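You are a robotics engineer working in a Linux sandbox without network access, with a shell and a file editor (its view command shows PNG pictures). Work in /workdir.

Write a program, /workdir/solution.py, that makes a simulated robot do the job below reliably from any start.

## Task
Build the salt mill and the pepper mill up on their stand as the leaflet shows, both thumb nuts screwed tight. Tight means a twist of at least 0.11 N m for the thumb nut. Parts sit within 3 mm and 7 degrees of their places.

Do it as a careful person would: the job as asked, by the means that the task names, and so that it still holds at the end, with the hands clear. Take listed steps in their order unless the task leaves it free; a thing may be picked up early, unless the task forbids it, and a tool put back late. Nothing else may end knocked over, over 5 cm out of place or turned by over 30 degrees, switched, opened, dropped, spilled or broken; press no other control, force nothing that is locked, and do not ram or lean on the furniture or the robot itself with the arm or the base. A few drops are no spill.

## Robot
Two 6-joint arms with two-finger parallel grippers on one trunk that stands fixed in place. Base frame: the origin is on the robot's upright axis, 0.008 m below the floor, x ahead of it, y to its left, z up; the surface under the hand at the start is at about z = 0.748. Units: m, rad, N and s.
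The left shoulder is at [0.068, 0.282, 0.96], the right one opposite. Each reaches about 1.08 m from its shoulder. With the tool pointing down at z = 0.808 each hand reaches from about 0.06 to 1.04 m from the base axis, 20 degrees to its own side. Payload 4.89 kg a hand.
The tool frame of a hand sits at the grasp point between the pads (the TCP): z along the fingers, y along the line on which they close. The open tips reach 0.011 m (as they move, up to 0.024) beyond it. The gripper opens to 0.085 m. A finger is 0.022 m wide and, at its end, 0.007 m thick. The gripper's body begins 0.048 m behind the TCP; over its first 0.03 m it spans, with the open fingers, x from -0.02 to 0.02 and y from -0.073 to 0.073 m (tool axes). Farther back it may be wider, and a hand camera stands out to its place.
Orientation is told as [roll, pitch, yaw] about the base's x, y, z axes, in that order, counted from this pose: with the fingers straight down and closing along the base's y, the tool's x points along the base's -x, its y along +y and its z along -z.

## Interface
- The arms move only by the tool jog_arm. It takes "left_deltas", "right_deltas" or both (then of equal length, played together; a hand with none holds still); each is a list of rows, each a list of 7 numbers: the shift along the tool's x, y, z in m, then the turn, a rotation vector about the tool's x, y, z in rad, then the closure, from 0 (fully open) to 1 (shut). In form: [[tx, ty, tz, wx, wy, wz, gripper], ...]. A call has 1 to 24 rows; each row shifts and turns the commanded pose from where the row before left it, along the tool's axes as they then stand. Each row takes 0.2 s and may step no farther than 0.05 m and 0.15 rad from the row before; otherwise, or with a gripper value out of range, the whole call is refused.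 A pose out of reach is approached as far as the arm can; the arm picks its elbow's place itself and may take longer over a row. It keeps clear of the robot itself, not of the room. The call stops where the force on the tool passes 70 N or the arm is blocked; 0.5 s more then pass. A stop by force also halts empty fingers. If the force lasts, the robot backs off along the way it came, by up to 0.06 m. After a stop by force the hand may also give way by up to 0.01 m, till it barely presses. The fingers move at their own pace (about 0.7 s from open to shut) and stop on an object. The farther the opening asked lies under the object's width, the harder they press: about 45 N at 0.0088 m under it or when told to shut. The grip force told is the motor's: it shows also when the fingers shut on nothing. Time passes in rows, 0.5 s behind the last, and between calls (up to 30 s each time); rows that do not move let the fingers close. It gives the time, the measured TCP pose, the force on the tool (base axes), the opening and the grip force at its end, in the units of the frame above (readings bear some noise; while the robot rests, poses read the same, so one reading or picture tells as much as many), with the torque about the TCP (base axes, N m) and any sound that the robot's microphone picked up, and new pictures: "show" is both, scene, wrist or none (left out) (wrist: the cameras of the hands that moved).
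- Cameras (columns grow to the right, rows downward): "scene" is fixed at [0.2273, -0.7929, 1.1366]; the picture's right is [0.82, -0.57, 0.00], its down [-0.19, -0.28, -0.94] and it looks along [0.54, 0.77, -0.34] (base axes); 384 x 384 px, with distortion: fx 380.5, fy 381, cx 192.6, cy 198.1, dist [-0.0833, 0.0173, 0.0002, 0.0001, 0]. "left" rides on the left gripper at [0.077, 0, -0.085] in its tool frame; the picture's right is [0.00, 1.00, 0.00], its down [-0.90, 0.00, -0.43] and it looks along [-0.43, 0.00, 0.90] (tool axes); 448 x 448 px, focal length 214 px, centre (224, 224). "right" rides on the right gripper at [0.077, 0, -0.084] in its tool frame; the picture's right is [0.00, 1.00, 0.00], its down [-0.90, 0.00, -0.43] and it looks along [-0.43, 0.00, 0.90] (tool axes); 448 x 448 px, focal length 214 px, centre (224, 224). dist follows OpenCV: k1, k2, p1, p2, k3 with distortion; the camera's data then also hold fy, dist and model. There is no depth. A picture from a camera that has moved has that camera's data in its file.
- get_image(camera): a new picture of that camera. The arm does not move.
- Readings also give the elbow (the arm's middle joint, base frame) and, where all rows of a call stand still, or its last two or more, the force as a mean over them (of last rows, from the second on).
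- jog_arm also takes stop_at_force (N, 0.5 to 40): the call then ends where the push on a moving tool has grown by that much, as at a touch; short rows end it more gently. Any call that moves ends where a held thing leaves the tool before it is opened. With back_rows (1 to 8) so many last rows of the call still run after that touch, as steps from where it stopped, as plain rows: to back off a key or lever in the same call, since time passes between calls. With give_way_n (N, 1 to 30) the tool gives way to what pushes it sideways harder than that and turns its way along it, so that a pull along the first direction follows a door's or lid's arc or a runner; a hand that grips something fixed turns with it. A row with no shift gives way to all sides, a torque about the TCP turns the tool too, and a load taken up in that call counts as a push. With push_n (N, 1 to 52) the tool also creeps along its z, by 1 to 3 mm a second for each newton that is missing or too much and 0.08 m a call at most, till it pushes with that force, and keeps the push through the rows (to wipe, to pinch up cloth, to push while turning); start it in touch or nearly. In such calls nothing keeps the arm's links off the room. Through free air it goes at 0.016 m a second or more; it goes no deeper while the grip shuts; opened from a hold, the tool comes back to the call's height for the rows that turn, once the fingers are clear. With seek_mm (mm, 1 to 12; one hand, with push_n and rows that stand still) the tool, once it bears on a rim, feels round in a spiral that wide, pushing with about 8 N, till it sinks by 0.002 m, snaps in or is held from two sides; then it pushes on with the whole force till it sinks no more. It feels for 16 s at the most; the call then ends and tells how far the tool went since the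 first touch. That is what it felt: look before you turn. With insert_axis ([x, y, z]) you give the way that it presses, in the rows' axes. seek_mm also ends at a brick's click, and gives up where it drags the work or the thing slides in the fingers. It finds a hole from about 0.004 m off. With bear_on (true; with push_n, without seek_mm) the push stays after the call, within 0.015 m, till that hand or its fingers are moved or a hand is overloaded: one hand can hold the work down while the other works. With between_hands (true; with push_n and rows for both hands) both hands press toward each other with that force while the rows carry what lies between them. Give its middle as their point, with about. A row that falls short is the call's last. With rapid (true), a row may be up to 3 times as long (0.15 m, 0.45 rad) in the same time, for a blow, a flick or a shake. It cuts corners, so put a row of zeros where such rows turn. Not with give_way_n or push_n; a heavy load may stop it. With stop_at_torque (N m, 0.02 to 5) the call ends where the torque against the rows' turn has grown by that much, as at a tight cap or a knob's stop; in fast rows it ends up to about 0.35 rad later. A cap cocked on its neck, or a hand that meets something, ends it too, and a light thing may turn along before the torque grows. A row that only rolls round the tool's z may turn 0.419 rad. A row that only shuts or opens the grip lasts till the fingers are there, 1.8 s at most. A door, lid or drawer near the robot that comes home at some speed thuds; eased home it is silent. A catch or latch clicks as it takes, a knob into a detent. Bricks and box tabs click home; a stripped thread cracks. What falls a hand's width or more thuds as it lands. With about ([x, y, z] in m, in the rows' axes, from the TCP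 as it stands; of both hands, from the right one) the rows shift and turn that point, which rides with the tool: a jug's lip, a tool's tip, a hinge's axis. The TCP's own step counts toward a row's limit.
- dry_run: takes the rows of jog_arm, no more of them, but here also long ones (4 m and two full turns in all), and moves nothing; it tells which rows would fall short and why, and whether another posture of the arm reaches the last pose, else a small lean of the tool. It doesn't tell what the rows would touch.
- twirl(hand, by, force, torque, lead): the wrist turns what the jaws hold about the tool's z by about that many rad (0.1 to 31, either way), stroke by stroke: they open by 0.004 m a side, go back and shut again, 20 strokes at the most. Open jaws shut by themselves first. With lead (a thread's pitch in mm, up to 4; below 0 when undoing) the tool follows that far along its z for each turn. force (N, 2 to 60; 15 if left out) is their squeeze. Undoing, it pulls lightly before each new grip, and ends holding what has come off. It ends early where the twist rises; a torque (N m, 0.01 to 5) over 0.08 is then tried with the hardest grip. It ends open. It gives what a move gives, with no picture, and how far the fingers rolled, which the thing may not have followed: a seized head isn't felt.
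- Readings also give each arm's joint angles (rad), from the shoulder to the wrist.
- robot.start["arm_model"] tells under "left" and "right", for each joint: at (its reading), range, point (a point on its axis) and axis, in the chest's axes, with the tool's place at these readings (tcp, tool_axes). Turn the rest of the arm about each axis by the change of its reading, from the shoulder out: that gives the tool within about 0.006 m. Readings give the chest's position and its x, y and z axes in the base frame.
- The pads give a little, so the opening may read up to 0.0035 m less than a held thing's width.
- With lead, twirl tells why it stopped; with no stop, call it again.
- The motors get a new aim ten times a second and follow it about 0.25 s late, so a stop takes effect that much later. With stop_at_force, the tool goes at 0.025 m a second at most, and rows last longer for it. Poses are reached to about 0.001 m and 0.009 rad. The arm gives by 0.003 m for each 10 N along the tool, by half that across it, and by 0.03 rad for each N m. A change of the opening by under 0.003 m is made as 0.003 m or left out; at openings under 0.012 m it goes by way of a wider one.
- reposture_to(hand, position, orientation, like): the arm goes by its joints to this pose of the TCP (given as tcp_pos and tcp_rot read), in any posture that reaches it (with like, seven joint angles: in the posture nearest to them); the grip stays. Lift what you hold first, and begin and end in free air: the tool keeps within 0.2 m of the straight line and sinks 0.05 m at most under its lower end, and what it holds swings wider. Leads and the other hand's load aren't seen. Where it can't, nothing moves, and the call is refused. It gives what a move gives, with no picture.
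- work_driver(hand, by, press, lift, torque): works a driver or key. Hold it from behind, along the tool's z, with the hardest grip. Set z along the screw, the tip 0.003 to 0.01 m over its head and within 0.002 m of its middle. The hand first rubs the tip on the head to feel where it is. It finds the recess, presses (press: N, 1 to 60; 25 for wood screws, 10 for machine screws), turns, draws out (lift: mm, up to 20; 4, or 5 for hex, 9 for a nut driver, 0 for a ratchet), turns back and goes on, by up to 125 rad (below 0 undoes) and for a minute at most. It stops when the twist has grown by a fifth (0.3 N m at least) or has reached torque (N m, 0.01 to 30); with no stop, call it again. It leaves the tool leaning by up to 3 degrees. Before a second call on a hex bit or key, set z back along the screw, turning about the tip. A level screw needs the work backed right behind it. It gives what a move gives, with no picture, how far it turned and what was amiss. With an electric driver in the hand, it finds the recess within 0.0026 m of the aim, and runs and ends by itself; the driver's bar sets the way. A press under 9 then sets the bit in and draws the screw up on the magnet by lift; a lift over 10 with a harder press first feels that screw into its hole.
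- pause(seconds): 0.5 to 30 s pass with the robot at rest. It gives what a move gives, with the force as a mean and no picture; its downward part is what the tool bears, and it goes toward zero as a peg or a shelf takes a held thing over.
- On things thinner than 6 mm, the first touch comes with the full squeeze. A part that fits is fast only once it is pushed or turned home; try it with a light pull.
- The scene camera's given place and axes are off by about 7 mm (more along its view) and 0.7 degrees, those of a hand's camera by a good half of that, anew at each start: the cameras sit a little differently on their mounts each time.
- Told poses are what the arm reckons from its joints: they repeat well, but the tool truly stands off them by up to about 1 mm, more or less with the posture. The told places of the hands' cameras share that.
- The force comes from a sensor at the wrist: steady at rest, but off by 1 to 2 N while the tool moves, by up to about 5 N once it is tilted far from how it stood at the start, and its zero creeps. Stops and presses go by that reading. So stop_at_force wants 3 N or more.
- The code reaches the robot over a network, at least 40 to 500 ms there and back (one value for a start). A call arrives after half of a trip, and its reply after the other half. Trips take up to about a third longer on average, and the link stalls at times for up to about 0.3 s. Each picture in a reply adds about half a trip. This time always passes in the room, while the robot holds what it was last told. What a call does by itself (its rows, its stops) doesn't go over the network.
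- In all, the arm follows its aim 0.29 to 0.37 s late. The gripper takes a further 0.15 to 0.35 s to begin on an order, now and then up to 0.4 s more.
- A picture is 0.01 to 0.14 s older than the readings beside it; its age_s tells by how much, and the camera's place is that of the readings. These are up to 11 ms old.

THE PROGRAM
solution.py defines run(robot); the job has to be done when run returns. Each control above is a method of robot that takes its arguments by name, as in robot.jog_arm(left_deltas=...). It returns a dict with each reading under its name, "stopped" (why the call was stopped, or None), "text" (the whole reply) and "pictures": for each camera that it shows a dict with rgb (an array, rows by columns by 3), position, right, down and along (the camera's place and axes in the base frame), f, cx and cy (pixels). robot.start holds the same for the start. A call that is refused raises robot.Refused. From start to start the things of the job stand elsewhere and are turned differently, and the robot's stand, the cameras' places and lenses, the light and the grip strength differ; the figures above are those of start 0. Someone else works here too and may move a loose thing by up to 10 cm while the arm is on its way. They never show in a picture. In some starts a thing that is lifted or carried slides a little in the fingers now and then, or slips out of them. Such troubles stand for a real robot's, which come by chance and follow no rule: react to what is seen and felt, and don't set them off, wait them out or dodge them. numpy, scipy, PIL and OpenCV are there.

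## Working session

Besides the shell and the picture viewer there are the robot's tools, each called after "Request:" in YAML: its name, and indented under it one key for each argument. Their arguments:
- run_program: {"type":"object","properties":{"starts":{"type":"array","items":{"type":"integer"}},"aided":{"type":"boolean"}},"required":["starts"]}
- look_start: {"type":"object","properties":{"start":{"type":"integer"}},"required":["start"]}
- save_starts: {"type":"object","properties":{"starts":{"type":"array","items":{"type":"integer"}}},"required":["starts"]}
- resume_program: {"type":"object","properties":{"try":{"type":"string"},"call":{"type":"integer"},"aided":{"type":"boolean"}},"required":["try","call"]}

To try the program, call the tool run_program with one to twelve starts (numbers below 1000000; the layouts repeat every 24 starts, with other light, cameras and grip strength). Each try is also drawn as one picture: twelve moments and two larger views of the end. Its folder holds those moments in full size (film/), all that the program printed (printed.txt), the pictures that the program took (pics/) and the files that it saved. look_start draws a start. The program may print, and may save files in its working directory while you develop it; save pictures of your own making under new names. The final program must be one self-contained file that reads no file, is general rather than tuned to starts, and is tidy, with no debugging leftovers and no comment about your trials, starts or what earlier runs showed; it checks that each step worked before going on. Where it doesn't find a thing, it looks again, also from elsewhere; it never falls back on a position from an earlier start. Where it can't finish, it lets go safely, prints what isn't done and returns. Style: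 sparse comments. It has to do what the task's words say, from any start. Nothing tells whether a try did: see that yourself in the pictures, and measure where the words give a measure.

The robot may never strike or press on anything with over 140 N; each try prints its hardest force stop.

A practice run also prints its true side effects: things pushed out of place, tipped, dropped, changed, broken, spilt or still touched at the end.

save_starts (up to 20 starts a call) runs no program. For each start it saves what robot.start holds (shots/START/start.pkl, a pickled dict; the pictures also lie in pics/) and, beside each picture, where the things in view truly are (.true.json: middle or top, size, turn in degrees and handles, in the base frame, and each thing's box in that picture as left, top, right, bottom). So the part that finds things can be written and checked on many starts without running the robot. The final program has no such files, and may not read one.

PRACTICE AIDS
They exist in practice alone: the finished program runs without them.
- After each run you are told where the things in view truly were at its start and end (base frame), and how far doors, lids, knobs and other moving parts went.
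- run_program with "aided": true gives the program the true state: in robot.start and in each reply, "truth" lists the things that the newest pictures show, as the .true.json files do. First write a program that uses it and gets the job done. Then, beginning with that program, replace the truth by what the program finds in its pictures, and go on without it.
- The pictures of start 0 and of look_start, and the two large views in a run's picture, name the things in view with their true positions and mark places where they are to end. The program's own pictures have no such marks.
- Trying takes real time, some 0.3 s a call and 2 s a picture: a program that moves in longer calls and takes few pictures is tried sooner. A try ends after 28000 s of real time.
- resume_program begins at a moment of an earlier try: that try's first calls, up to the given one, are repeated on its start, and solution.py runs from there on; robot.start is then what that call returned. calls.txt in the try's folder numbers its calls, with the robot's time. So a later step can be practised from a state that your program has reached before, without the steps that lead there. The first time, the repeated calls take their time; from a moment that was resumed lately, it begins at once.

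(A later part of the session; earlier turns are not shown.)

Request:
run_program:
  starts: [96,97,98,99,100,101,102,103,104,105,106,92]

```text
start 96: the program ran to its end; ended at 1218 s after 421 calls; force stops 0; side effects: none; picture: runs/023_start96/film.png
truly, at the start (base frame, m): slate mill stand middle [0.753, -0.1, 0.762], turned -88.0 degrees; white burr shaft middle [0.789, 0.154, 0.831], turned -78.0 degrees; white burr ring middle [0.785, -0.321, 0.77], turned 92.0 degrees; coil spring middle [0.749, 0.266, 0.771], turned 138.0 degrees; red bush middle [0.499, -0.071, 0.753], turned 81.0 degrees; pale mill body middle [0.87, -0.059, 0.792], turned -5.0 degrees; black shaft guide middle [0.556, 0.181, 0.755], turned -23.0 degrees; pale mill head middle [0.678, -0.426, 0.775], turned -158.0 degrees; grey burr shaft middle [0.886, -0.329, 0.831], turned -87.0 degrees; grey burr ring middle [0.705, 0.134, 0.77], turned -78.0 degrees; coil spring middle [0.633, -0.061, 0.759], turned 87.0 degrees; red bush middle [0.476, -0.355, 0.753], turned -67.0 degrees; dark mill body middle [0.882, -0.134, 0.792], turned 178.0 degrees; black shaft guide middle [0.726, -0.359, 0.768], turned 116.0 degrees; dark mill head middle [0.705, 0.055, 0.778], turned -133.0 degrees; thumb nut middle [0.864, 0.303, 0.757], turned -147.0 degrees
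truly, at the end (base frame, m): slate mill stand middle [0.753, -0.1, 0.762], turned -88.0 degrees; pale mill body middle [0.751, -0.047, 0.816], turned -6.0 degrees; pale mill head middle [0.751, -0.048, 0.878], turned -120.0 degrees; dark mill body middle [0.755, -0.152, 0.816], turned -167.0 degrees; dark mill head middle [0.755, -0.153, 0.878], turned -149.0 degrees; thumb nut middle [0.754, -0.152, 0.905], turned 7.0 degrees; thumb nut middle [0.751, -0.047, 0.905], turned 85.0 degrees
1218 Both mills are built and their nuts are tight.

start 97: the program ran to its end; ended at 1540 s after 546 calls; force stops 0; side effects: none; picture: runs/023_start97/film.png
truly, at the start (base frame, m): slate mill stand middle [0.608, 0.017, 0.755], turned -92.0 degrees; white burr shaft middle [0.752, 0.271, 0.823], turned -92.0 degrees; white burr ring middle [0.621, -0.229, 0.764], turned -93.0 degrees; coil spring middle [0.53, 0.358, 0.753], turned 76.0 degrees; red bush middle [0.621, 0.195, 0.759], turned 23.0 degrees; pale mill body middle [0.503, 0.279, 0.786], turned -4.0 degrees; black shaft guide middle [0.838, 0.291, 0.749], turned 110.0 degrees; pale mill head middle [0.49, -0.182, 0.766], turned 64.0 degrees; grey burr shaft middle [0.705, -0.235, 0.823], turned -93.0 degrees; grey burr ring middle [0.679, 0.264, 0.764], turned 147.0 degrees; coil spring middle [0.691, -0.103, 0.747], turned -6.0 degrees; red bush middle [0.734, -0.117, 0.747], turned 81.0 degrees; dark mill body middle [0.697, -0.356, 0.797], turned 162.0 degrees; black shaft guide middle [0.555, -0.233, 0.761], turned 79.0 degrees; dark mill head middle [0.718, 0.186, 0.771], turned 57.0 degrees; thumb nut middle [0.783, 0.199, 0.763], turned 64.0 degrees
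truly, at the end (base frame, m): slate mill stand middle [0.608, 0.017, 0.755], turned -92.0 degrees; white burr ring middle [0.609, 0.069, 0.771], turned -78.0 degrees; pale mill body middle [0.61, 0.068, 0.808], turned -19.0 degrees; pale mill head middle [0.61, 0.068, 0.87], turned 81.0 degrees; dark mill body middle [0.605, -0.035, 0.808], turned -166.0 degrees; dark mill head middle [0.605, -0.036, 0.87], turned 74.0 degrees; thumb nut middle [0.606, -0.035, 0.896], turned -114.0 degrees; thumb nut middle [0.61, 0.068, 0.896], turned -124.0 degrees; right mill board middle [0.625, -0.241, 0.752], turned -93.0 degrees
534 salt bush: the fingers met something on their way to the bush
630 pepper bush: the fingers met something on their way to the bush
807 pepper body: the body is not where it was seen
1081 pepper head: the stand is not where it was
1539 Both mills are built and their nuts are tight.

start 98: the program ran to its end; ended at 1594 s after 626 calls; force stops 0; side effects: none; picture: runs/023_start98/film.png
truly, at the start (base frame, m): slate mill stand middle [0.745, -0.127, 0.757], turned -102.0 degrees; white burr shaft middle [0.932, 0.111, 0.824], turned -105.0 degrees; white burr ring middle [0.708, -0.373, 0.765], turned -69.0 degrees; coil spring middle [0.678, -0.05, 0.754], turned -22.0 degrees; red bush middle [0.674, 0.162, 0.749], turned -157.0 degrees; pale mill body middle [0.938, 0.168, 0.798], turned -84.0 degrees; black shaft guide middle [0.769, 0.303, 0.751], turned 111.0 degrees; pale mill head middle [0.731, -0.523, 0.767], turned -72.0 degrees; grey burr shaft middle [0.777, -0.388, 0.824], turned -105.0 degrees; grey burr ring middle [0.791, 0.107, 0.765], turned 80.0 degrees; coil spring middle [0.852, -0.246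, 0.754], turned -140.0 degrees; red bush middle [0.622, -0.438, 0.761], turned -87.0 degrees; dark mill body middle [0.657, -0.251, 0.798], turned 98.0 degrees; black shaft guide middle [0.803, -0.504, 0.753], turned -34.0 degrees; dark mill head middle [0.88, -0.093, 0.761], turned 113.0 degrees; thumb nut middle [0.948, 0.056, 0.764], turned -117.0 degrees
truly, at the end (base frame, m): slate mill stand middle [0.745, -0.127, 0.757], turned -102.0 degrees; pale mill body middle [0.756, -0.077, 0.809], turned -98.0 degrees; pale mill head middle [0.755, -0.077, 0.87], turned -31.0 degrees; dark mill body middle [0.735, -0.177, 0.809], turned 39.0 degrees; dark mill head middle [0.735, -0.177, 0.87], turned 115.0 degrees; thumb nut middle [0.735, -0.177, 0.896], turned -130.0 degrees; thumb nut middle [0.756, -0.077, 0.896], turned 88.0 degrees
255 pepper shaft: the shaft hangs too low in the fingers
487 pepper ring: the ring is not where it was seen
1375 pepper nut: the nut is not where it was seen
1594 Both mills are built and their nuts are tight.

start 99: the program ran to its end; ended at 1377 s after 504 calls; force stops 0; side effects: none; picture: runs/023_start99/film.png
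truly, at the start (base frame, m): slate mill stand middle [0.759, -0.02, 0.753], turned -82.0 degrees; white burr shaft middle [0.776, 0.27, 0.822], turned -79.0 degrees; white burr ring middle [0.764, -0.244, 0.761], turned 69.0 degrees; coil spring middle [0.606, 0.22, 0.762], turned -125.0 degrees; red bush middle [0.848, 0.105, 0.745], turned -162.0 degrees; pale mill body middle [0.897, 0.311, 0.764], turned 108.0 degrees; black shaft guide middle [0.688, 0.407, 0.747], turned -117.0 degrees; pale mill head middle [0.688, -0.367, 0.763], turned 86.0 degrees; grey burr shaft middle [0.886, -0.233, 0.822], turned -76.0 degrees; grey burr ring middle [0.674, 0.276, 0.761], turned -4.0 degrees; coil spring middle [0.91, -0.101, 0.75], turned 53.0 degrees; red bush middle [0.877, 0.038, 0.745], turned 155.0 degrees; dark mill body middle [0.97, -0.286, 0.784], turned -87.0 degrees; black shaft guide middle [0.887, -0.378, 0.753], turned 97.0 degrees; dark mill head middle [0.617, 0.007, 0.757], turned 171.0 degrees; thumb nut middle [0.551, 0.26, 0.75], turned -80.0 degrees
truly, at the end (base frame, m): slate mill stand middle [0.759, -0.02, 0.753], turned -82.0 degrees; pale mill body middle [0.752, 0.033, 0.807], turned -18.0 degrees; pale mill head middle [0.751, 0.032, 0.87], turned 132.0 degrees; dark mill body middle [0.768, -0.072, 0.807], turned -70.0 degrees; dark mill head middle [0.767, -0.072, 0.87], turned 157.0 degrees; thumb nut middle [0.767, -0.072, 0.897], turned -76.0 degrees; thumb nut middle [0.751, 0.032, 0.897], turned -161.0 degrees
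210 pepper shaft: the shaft is not where it was seen
1377 Both mills are built and their nuts are tight.

start 100: the program ran to its end; ended at 1908 s after 788 calls; force stops 0; side effects: none; picture: runs/023_start100/film.png
truly, at the start (base frame, m): slate mill stand middle [0.703, -0.114, 0.76], turned 178.0 degrees; white burr shaft middle [0.819, 0.161, 0.826], turned -114.0 degrees; white burr ring middle [0.653, -0.301, 0.768], turned -101.0 degrees; coil spring middle [0.675, 0.148, 0.769], turned 131.0 degrees; red bush middle [0.717, 0.013, 0.752], turned 78.0 degrees; pale mill body middle [0.887, 0.228, 0.801], turned 172.0 degrees; black shaft guide middle [0.71, 0.358, 0.757], turned 71.0 degrees; pale mill head middle [0.794, -0.26, 0.773], turned 49.0 degrees; grey burr shaft middle [0.734, -0.319, 0.826], turned -101.0 degrees; grey burr ring middle [0.734, 0.214, 0.768], turned 158.0 degrees; coil spring middle [0.627, -0.222, 0.769], turned 148.0 degrees; red bush middle [0.439, -0.285, 0.752], turned 95.0 degrees; dark mill body middle [0.549, -0.356, 0.801], turned 152.0 degrees; black shaft guide middle [0.478, -0.356, 0.754], turned 11.0 degrees; dark mill head middle [0.822, 0.309, 0.771], turned -96.0 degrees; thumb nut middle [0.539, 0.014, 0.756], turned 91.0 degrees
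truly, at the end (base frame, m): slate mill stand middle [0.703, -0.114, 0.76], turned 178.0 degrees; pale mill body middle [0.753, -0.116, 0.812], turned 172.0 degrees; pale mill head middle [0.754, -0.116, 0.872], turned 90.0 degrees; grey burr ring middle [0.653, -0.112, 0.775], turned 143.0 degrees; dark mill body middle [0.652, -0.112, 0.812], turned -176.0 degrees; dark mill head middle [0.653, -0.112, 0.872], turned 67.0 degrees; thumb nut middle [0.754, -0.116, 0.898], turned 14.0 degrees; thumb nut middle [0.653, -0.112, 0.898], turned 139.0 degrees; right mill board middle [0.656, -0.314, 0.757], turned -101.0 degrees
569 salt guide: the guide slipped out of the fingers
846 pepper head: the head slipped out of the fingers
1041 pepper head: the fallen head was not found
1264 pepper head: a head was not found
1908 Both mills are built and their nuts are tight.

start 101: the program ran to its end; ended at 1181 s after 461 calls; force stops 0; side effects: none; picture: runs/023_start101/film.png
truly, at the start (base frame, m): slate mill stand middle [0.693, -0.02, 0.759], turned -101.0 degrees; white burr shaft middle [0.758, 0.198, 0.825], turned -95.0 degrees; white burr ring middle [0.586, -0.25, 0.767], turned -167.0 degrees; coil spring middle [0.559, -0.009, 0.757], turned 5.0 degrees; red bush middle [0.475, -0.048, 0.751], turned -116.0 degrees; pale mill body middle [0.637, 0.141, 0.8], turned -106.0 degrees; black shaft guide middle [0.842, 0.256, 0.753], turned 11.0 degrees; pale mill head middle [0.774, -0.432, 0.763], turned 92.0 degrees; grey burr shaft middle [0.714, -0.268, 0.825], turned -96.0 degrees; grey burr ring middle [0.677, 0.203, 0.767], turned -95.0 degrees; coil spring middle [0.687, -0.432, 0.757], turned 122.0 degrees;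 red bush middle [0.461, -0.327, 0.751], turned 100.0 degrees; dark mill body middle [0.588, -0.343, 0.8], turned 6.0 degrees; black shaft guide middle [0.722, -0.159, 0.76], turned -19.0 degrees; dark mill head middle [0.561, 0.272, 0.771], turned 161.0 degrees; thumb nut middle [0.78, 0.348, 0.755], turned -108.0 degrees
truly, at the end (base frame, m): slate mill stand middle [0.693, -0.02, 0.759], turned -101.0 degrees; pale mill body middle [0.703, 0.028, 0.81], turned -120.0 degrees; pale mill head middle [0.703, 0.028, 0.87], turned 122.0 degrees; dark mill body middle [0.684, -0.069, 0.81], turned 50.0 degrees; dark mill head middle [0.684, -0.069, 0.87], turned 121.0 degrees; thumb nut middle [0.683, -0.069, 0.895], turned -33.0 degrees; thumb nut middle [0.703, 0.028, 0.895], turned 4.0 degrees; right mill board middle [0.636, -0.27, 0.756], turned -96.0 degrees
207 salt ring: the ring is not where it was seen
1181 Both mills are built and their nuts are tight.

start 102: the program ran to its end; ended at 1253 s after 490 calls; force stops 0; side effects: none; picture: runs/023_start102/film.png
truly, at the start (base frame, m): slate mill stand middle [0.657, -0.017, 0.761], turned -87.0 degrees; white burr shaft middle [0.732, 0.226, 0.835], turned -87.0 degrees; white burr ring middle [0.647, -0.271, 0.77], turned -164.0 degrees; coil spring middle [0.569, 0.064, 0.758], turned 54.0 degrees; red bush middle [0.504, 0.027, 0.752], turned 33.0 degrees; pale mill body middle [0.468, 0.239, 0.794], turned 64.0 degrees; black shaft guide middle [0.8, 0.245, 0.754], turned 136.0 degrees; pale mill head middle [0.826, -0.337, 0.772], turned 20.0 degrees; grey burr shaft middle [0.755, -0.252, 0.835], turned -87.0 degrees; grey burr ring middle [0.693, 0.283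, 0.77], turned 178.0 degrees; coil spring middle [0.711, -0.151, 0.771], turned 90.0 degrees; red bush middle [0.482, -0.286, 0.752], turned -47.0 degrees; dark mill body middle [0.553, -0.302, 0.807], turned 85.0 degrees; black shaft guide middle [0.527, -0.226, 0.762], turned -73.0 degrees; dark mill head middle [0.669, 0.399, 0.765], turned -112.0 degrees; thumb nut middle [0.724, 0.121, 0.769], turned -62.0 degrees
truly, at the end (base frame, m): slate mill stand middle [0.657, -0.017, 0.761], turned -87.0 degrees; pale mill body middle [0.654, 0.039, 0.819], turned 65.0 degrees; pale mill head middle [0.654, 0.038, 0.886], turned 61.0 degrees; dark mill body middle [0.661, -0.074, 0.819], turned 99.0 degrees; dark mill head middle [0.66, -0.074, 0.886], turned -158.0 degrees; thumb nut middle [0.66, -0.074, 0.915], turned 5.0 degrees
333 pepper spring: the spring is not where it was seen
487 salt body: the body is not where it was seen
1047 pepper nut: the nut has slid in the fingers
1253 Both mills are built and their nuts are tight.

start 103: the program ran to its end; ended at 1510 s after 511 calls; force stops 0; side effects: none; picture: runs/023_start103/film.png
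truly, at the start (base frame, m): slate mill stand middle [0.771, -0.005, 0.761], turned -77.0 degrees; white burr shaft middle [0.812, 0.24, 0.833], turned -78.0 degrees; white burr ring middle [0.819, -0.31, 0.77], turned 112.0 degrees; coil spring middle [0.886, 0.113, 0.759], turned 148.0 degrees; red bush middle [0.637, -0.087, 0.753], turned 123.0 degrees; pale mill body middle [0.653, 0.015, 0.793], turned 148.0 degrees; black shaft guide middle [0.866, 0.317, 0.755], turned 140.0 degrees; pale mill head middle [0.906, -0.39, 0.772], turned -57.0 degrees; grey burr shaft middle [0.889, -0.231, 0.833], turned -63.0 degrees; grey burr ring middle [0.742, 0.281, 0.77], turned 25.0 degrees; coil spring middle [0.839, -0.143, 0.771], turned 67.0 degrees; red bush middle [0.86, 0.013, 0.753], turned -97.0 degrees; dark mill body middle [0.929, -0.31, 0.806], turned -63.0 degrees; black shaft guide middle [0.797, -0.187, 0.768], turned -119.0 degrees; dark mill head middle [0.609, 0.34, 0.775], turned 72.0 degrees; thumb nut middle [0.712, 0.387, 0.757], turned -162.0 degrees
truly, at the end (base frame, m): slate mill stand middle [0.771, -0.005, 0.761], turned -77.0 degrees; pale mill body middle [0.759, 0.047, 0.817], turned 91.0 degrees; pale mill head middle [0.759, 0.047, 0.881], turned -10.0 degrees; grey burr ring middle [0.783, -0.057, 0.777], turned 12.0 degrees; dark mill body middle [0.784, -0.058, 0.817], turned -46.0 degrees; dark mill head middle [0.784, -0.059, 0.881], turned 93.0 degrees; thumb nut middle [0.784, -0.058, 0.909], turned 127.0 degrees; thumb nut middle [0.759, 0.047, 0.909], turned -12.0 degrees
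963 salt nut: the nut slipped out of the fingers
1510 Both mills are built and their nuts are tight.

start 104: the program ran to its end; ended at 1627 s after 673 calls; force stops 0; side effects: none; picture: runs/023_start104/film.png
truly, at the start (base frame, m): slate mill stand middle [0.688, -0.033, 0.764], turned -87.0 degrees; white burr shaft middle [0.733, 0.211, 0.837], turned -84.0 degrees; white burr ring middle [0.724, -0.288, 0.773], turned -83.0 degrees; coil spring middle [0.769, 0.091, 0.762], turned 149.0 degrees; red bush middle [0.591, 0.15, 0.769], turned -138.0 degrees; pale mill body middle [0.742, 0.43, 0.775], turned -168.0 degrees; black shaft guide middle [0.471, 0.271, 0.758], turned 63.0 degrees; pale mill head middle [0.618, -0.239, 0.781], turned -65.0 degrees; grey burr shaft middle [0.804, -0.278, 0.837], turned -83.0 degrees; grey burr ring middle [0.649, 0.155, 0.773], turned -94.0 degrees; coil spring middle [0.516, -0.042, 0.762], turned -163.0 degrees; red bush middle [0.481, -0.002, 0.756], turned 167.0 degrees; dark mill body middle [0.883, -0.355, 0.797], turned -13.0 degrees; black shaft guide middle [0.619, -0.354, 0.771], turned 156.0 degrees; dark mill head middle [0.564, 0.294, 0.781], turned -17.0 degrees; thumb nut middle [0.808, 0.129, 0.762], turned -76.0 degrees
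truly, at the end (base frame, m): slate mill stand middle [0.688, -0.033, 0.764], turned -87.0 degrees; pale mill body middle [0.685, 0.022, 0.821], turned 138.0 degrees; pale mill head middle [0.685, 0.022, 0.887], turned -49.0 degrees; grey burr ring middle [0.691, -0.09, 0.781], turned -115.0 degrees; dark mill body middle [0.691, -0.089, 0.821], turned 61.0 degrees; dark mill head middle [0.691, -0.088, 0.887], turned -80.0 degrees; thumb nut middle [0.69, -0.089, 0.915], turned 145.0 degrees; thumb nut middle [0.685, 0.022, 0.915], turned -77.0 degrees
676 salt body: the body did not go on
867 pepper body: the body did not go on
1626 Both mills are built and their nuts are tight.

start 105: the program ran to its end; ended at 1270 s after 469 calls; force stops 0; side effects: none; picture: runs/023_start105/film.png
truly, at the start (base frame, m): slate mill stand middle [0.767, 0.01, 0.751], turned 167.0 degrees; white burr shaft middle [0.856, 0.265, 0.816], turned -85.0 degrees; white burr ring middle [0.866, -0.191, 0.759], turned -51.0 degrees; coil spring middle [0.725, 0.381, 0.748], turned 124.0 degrees; red bush middle [0.782, 0.444, 0.743], turned -125.0 degrees; pale mill body middle [0.783, 0.36, 0.791], turned 41.0 degrees; black shaft guide middle [0.666, 0.325, 0.756], turned 7.0 degrees; pale mill head middle [0.689, -0.247, 0.754], turned 143.0 degrees; grey burr shaft middle [0.938, -0.182, 0.816], turned -77.0 degrees; grey burr ring middle [0.776, 0.255, 0.759], turned -85.0 degrees; coil spring middle [0.841, -0.276, 0.76], turned -1.0 degrees; red bush middle [0.722, -0.18, 0.743], turned 50.0 degrees; dark mill body middle [1.024, -0.3, 0.78], turned -169.0 degrees; black shaft guide middle [0.9, -0.322, 0.751], turned -38.0 degrees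; dark mill head middle [0.687, 0.14, 0.761], turned 167.0 degrees; thumb nut middle [0.87, 0.354, 0.758], turned -59.0 degrees
truly, at the end (base frame, m): slate mill stand middle [0.767, 0.01, 0.751], turned 167.0 degrees; pale mill body middle [0.814, -0.002, 0.802], turned 130.0 degrees; pale mill head middle [0.815, -0.002, 0.86], turned 158.0 degrees; grey burr ring middle [0.719, 0.021, 0.765], turned -103.0 degrees; dark mill body middle [0.719, 0.021, 0.802], turned -139.0 degrees; dark mill head middle [0.718, 0.022, 0.86], turned 152.0 degrees; thumb nut middle [0.718, 0.021, 0.886], turned 58.0 degrees; thumb nut middle [0.815, -0.002, 0.886], turned -168.0 degrees
1270 Both mills are built and their nuts are tight.

start 106: the program ran to its end; ended at 1391 s after 552 calls; force stops 0; side effects: none; picture: runs/023_start106/film.png
truly, at the start (base frame, m): slate mill stand middle [0.689, -0.034, 0.751], turned -76.0 degrees; white burr shaft middle [0.78, 0.205, 0.824], turned -97.0 degrees; white burr ring middle [0.617, -0.275, 0.76], turned -97.0 degrees; coil spring middle [0.812, 0.011, 0.748], turned 158.0 degrees; red bush middle [0.637, 0.344, 0.755], turned -63.0 degrees; pale mill body middle [0.698, 0.436, 0.762], turned -97.0 degrees; black shaft guide middle [0.879, 0.295, 0.744], turned -134.0 degrees; pale mill head middle [0.572, -0.361, 0.768], turned 51.0 degrees; grey burr shaft middle [0.706, -0.288, 0.824], turned -97.0 degrees; grey burr ring middle [0.647, 0.249, 0.76], turned -87.0 degrees; coil spring middle [0.78, -0.204, 0.748], turned -42.0 degrees; red bush middle [0.569, 0.023, 0.742], turned 99.0 degrees; dark mill body middle [0.501, -0.243, 0.796], turned 153.0 degrees; black shaft guide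 middle [0.505, -0.024, 0.744], turned 0.0 degrees; dark mill head middle [0.559, 0.348, 0.762], turned 74.0 degrees; thumb nut middle [0.8, 0.05, 0.749], turned -81.0 degrees
truly, at the end (base frame, m): slate mill stand middle [0.689, -0.034, 0.751], turned -76.0 degrees; white burr ring middle [0.676, 0.019, 0.767], turned -35.0 degrees; pale mill body middle [0.675, 0.019, 0.808], turned 61.0 degrees; pale mill head middle [0.676, 0.02, 0.873], turned 79.0 degrees; dark mill body middle [0.703, -0.088, 0.808], turned 169.0 degrees; dark mill head middle [0.703, -0.088, 0.873], turned 47.0 degrees; thumb nut middle [0.703, -0.088, 0.902], turned 111.0 degrees; thumb nut middle [0.676, 0.019, 0.902], turned 155.0 degrees; right mill board middle [0.62, -0.289, 0.748], turned -97.0 degrees
187 pepper shaft: the shaft slipped out of the fingers
635 pepper body: the body is not where it was seen
1391 Both mills are built and their nuts are tight.

start 92: the program ran to its end; ended at 1516 s after 523 calls; force stops 0; side effects: none; picture: runs/023_start92/film.png
truly, at the start (base frame, m): slate mill stand middle [0.636, -0.057, 0.761], turned -80.0 degrees; white burr shaft middle [0.699, 0.199, 0.833], turned -90.0 degrees; white burr ring middle [0.658, -0.286, 0.77], turned -92.0 degrees; coil spring middle [0.76, -0.079, 0.759], turned -109.0 degrees; red bush middle [0.507, -0.029, 0.753], turned 71.0 degrees; pale mill body middle [0.544, 0.185, 0.806], turned 70.0 degrees; black shaft guide middle [0.478, 0.311, 0.762], turned 142.0 degrees; pale mill head middle [0.484, -0.386, 0.766], turned -57.0 degrees; grey burr shaft middle [0.76, -0.293, 0.833], turned -86.0 degrees; grey burr ring middle [0.628, 0.229, 0.77], turned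 97.0 degrees; coil spring middle [0.712, -0.233, 0.771], turned -164.0 degrees; red bush middle [0.627, -0.227, 0.766], turned -25.0 degrees; dark mill body middle [0.593, -0.367, 0.806], turned 178.0 degrees; black shaft guide middle [0.479, -0.301, 0.755], turned 167.0 degrees; dark mill head middle [0.46, 0.235, 0.771], turned 143.0 degrees; thumb nut middle [0.774, 0.328, 0.757], turned -162.0 degrees
truly, at the end (base frame, m): slate mill stand middle [0.636, -0.057, 0.761], turned -80.0 degrees; pale mill body middle [0.626, -0.004, 0.817], turned 70.0 degrees; pale mill head middle [0.627, -0.004, 0.882], turned -92.0 degrees; grey burr ring middle [0.645, -0.111, 0.778], turned 72.0 degrees; dark mill body middle [0.645, -0.112, 0.817], turned -146.0 degrees; dark mill head middle [0.645, -0.111, 0.882], turned 131.0 degrees; thumb nut middle [0.645, -0.111, 0.91], turned 39.0 degrees; thumb nut middle [0.626, -0.003, 0.91], turned -54.0 degrees; left mill board middle [0.615, 0.209, 0.758], turned -90.0 degrees
350 pepper spring: the spring is not where it was seen
744 salt head: the head slipped out of the fingers
1516 Both mills are built and their nuts are tight.
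```

```bash
cd /workdir && ls && ls runs | tail -15 && wc -l src/*.py && cat dev/mk.sh
```

```text
bak
data
dev
m.png
m2.png
m3.png
mont.py
pics
rect.py
runs
shots
solution.py
src
start0
tr.py
022_start93
022_start94
022_start95
023_start100
023_start101
023_start102
023_start103
023_start104
023_start105
023_start106
023_start92
023_start96
023_start97
023_start98
023_start99
   90 src/a_geom.py
  186 src/b_view.py
  318 src/c_room.py
  308 src/d_parts.py
  114 src/e_world.py
  211 src/f_arm.py
  153 src/g_plan.py
  509 src/h_job.py
 1889 total
#!/bin/bash
cat src/*.py "$@" > solution.py; python3 -c "import solution"
```

```bash
cd /workdir && cat runs/023_start102/printed.txt | tail -30; cat runs/023_start100/printed.txt | tail -30
```

```text
333 pepper spring: the spring is not where it was seen
487 salt body: the body is not where it was seen
1047 pepper nut: the nut has slid in the fingers
1253 Both mills are built and their nuts are tight.
569 salt guide: the guide slipped out of the fingers
846 pepper head: the head slipped out of the fingers
1041 pepper head: the fallen head was not found
1264 pepper head: a head was not found
1908 Both mills are built and their nuts are tight.
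```

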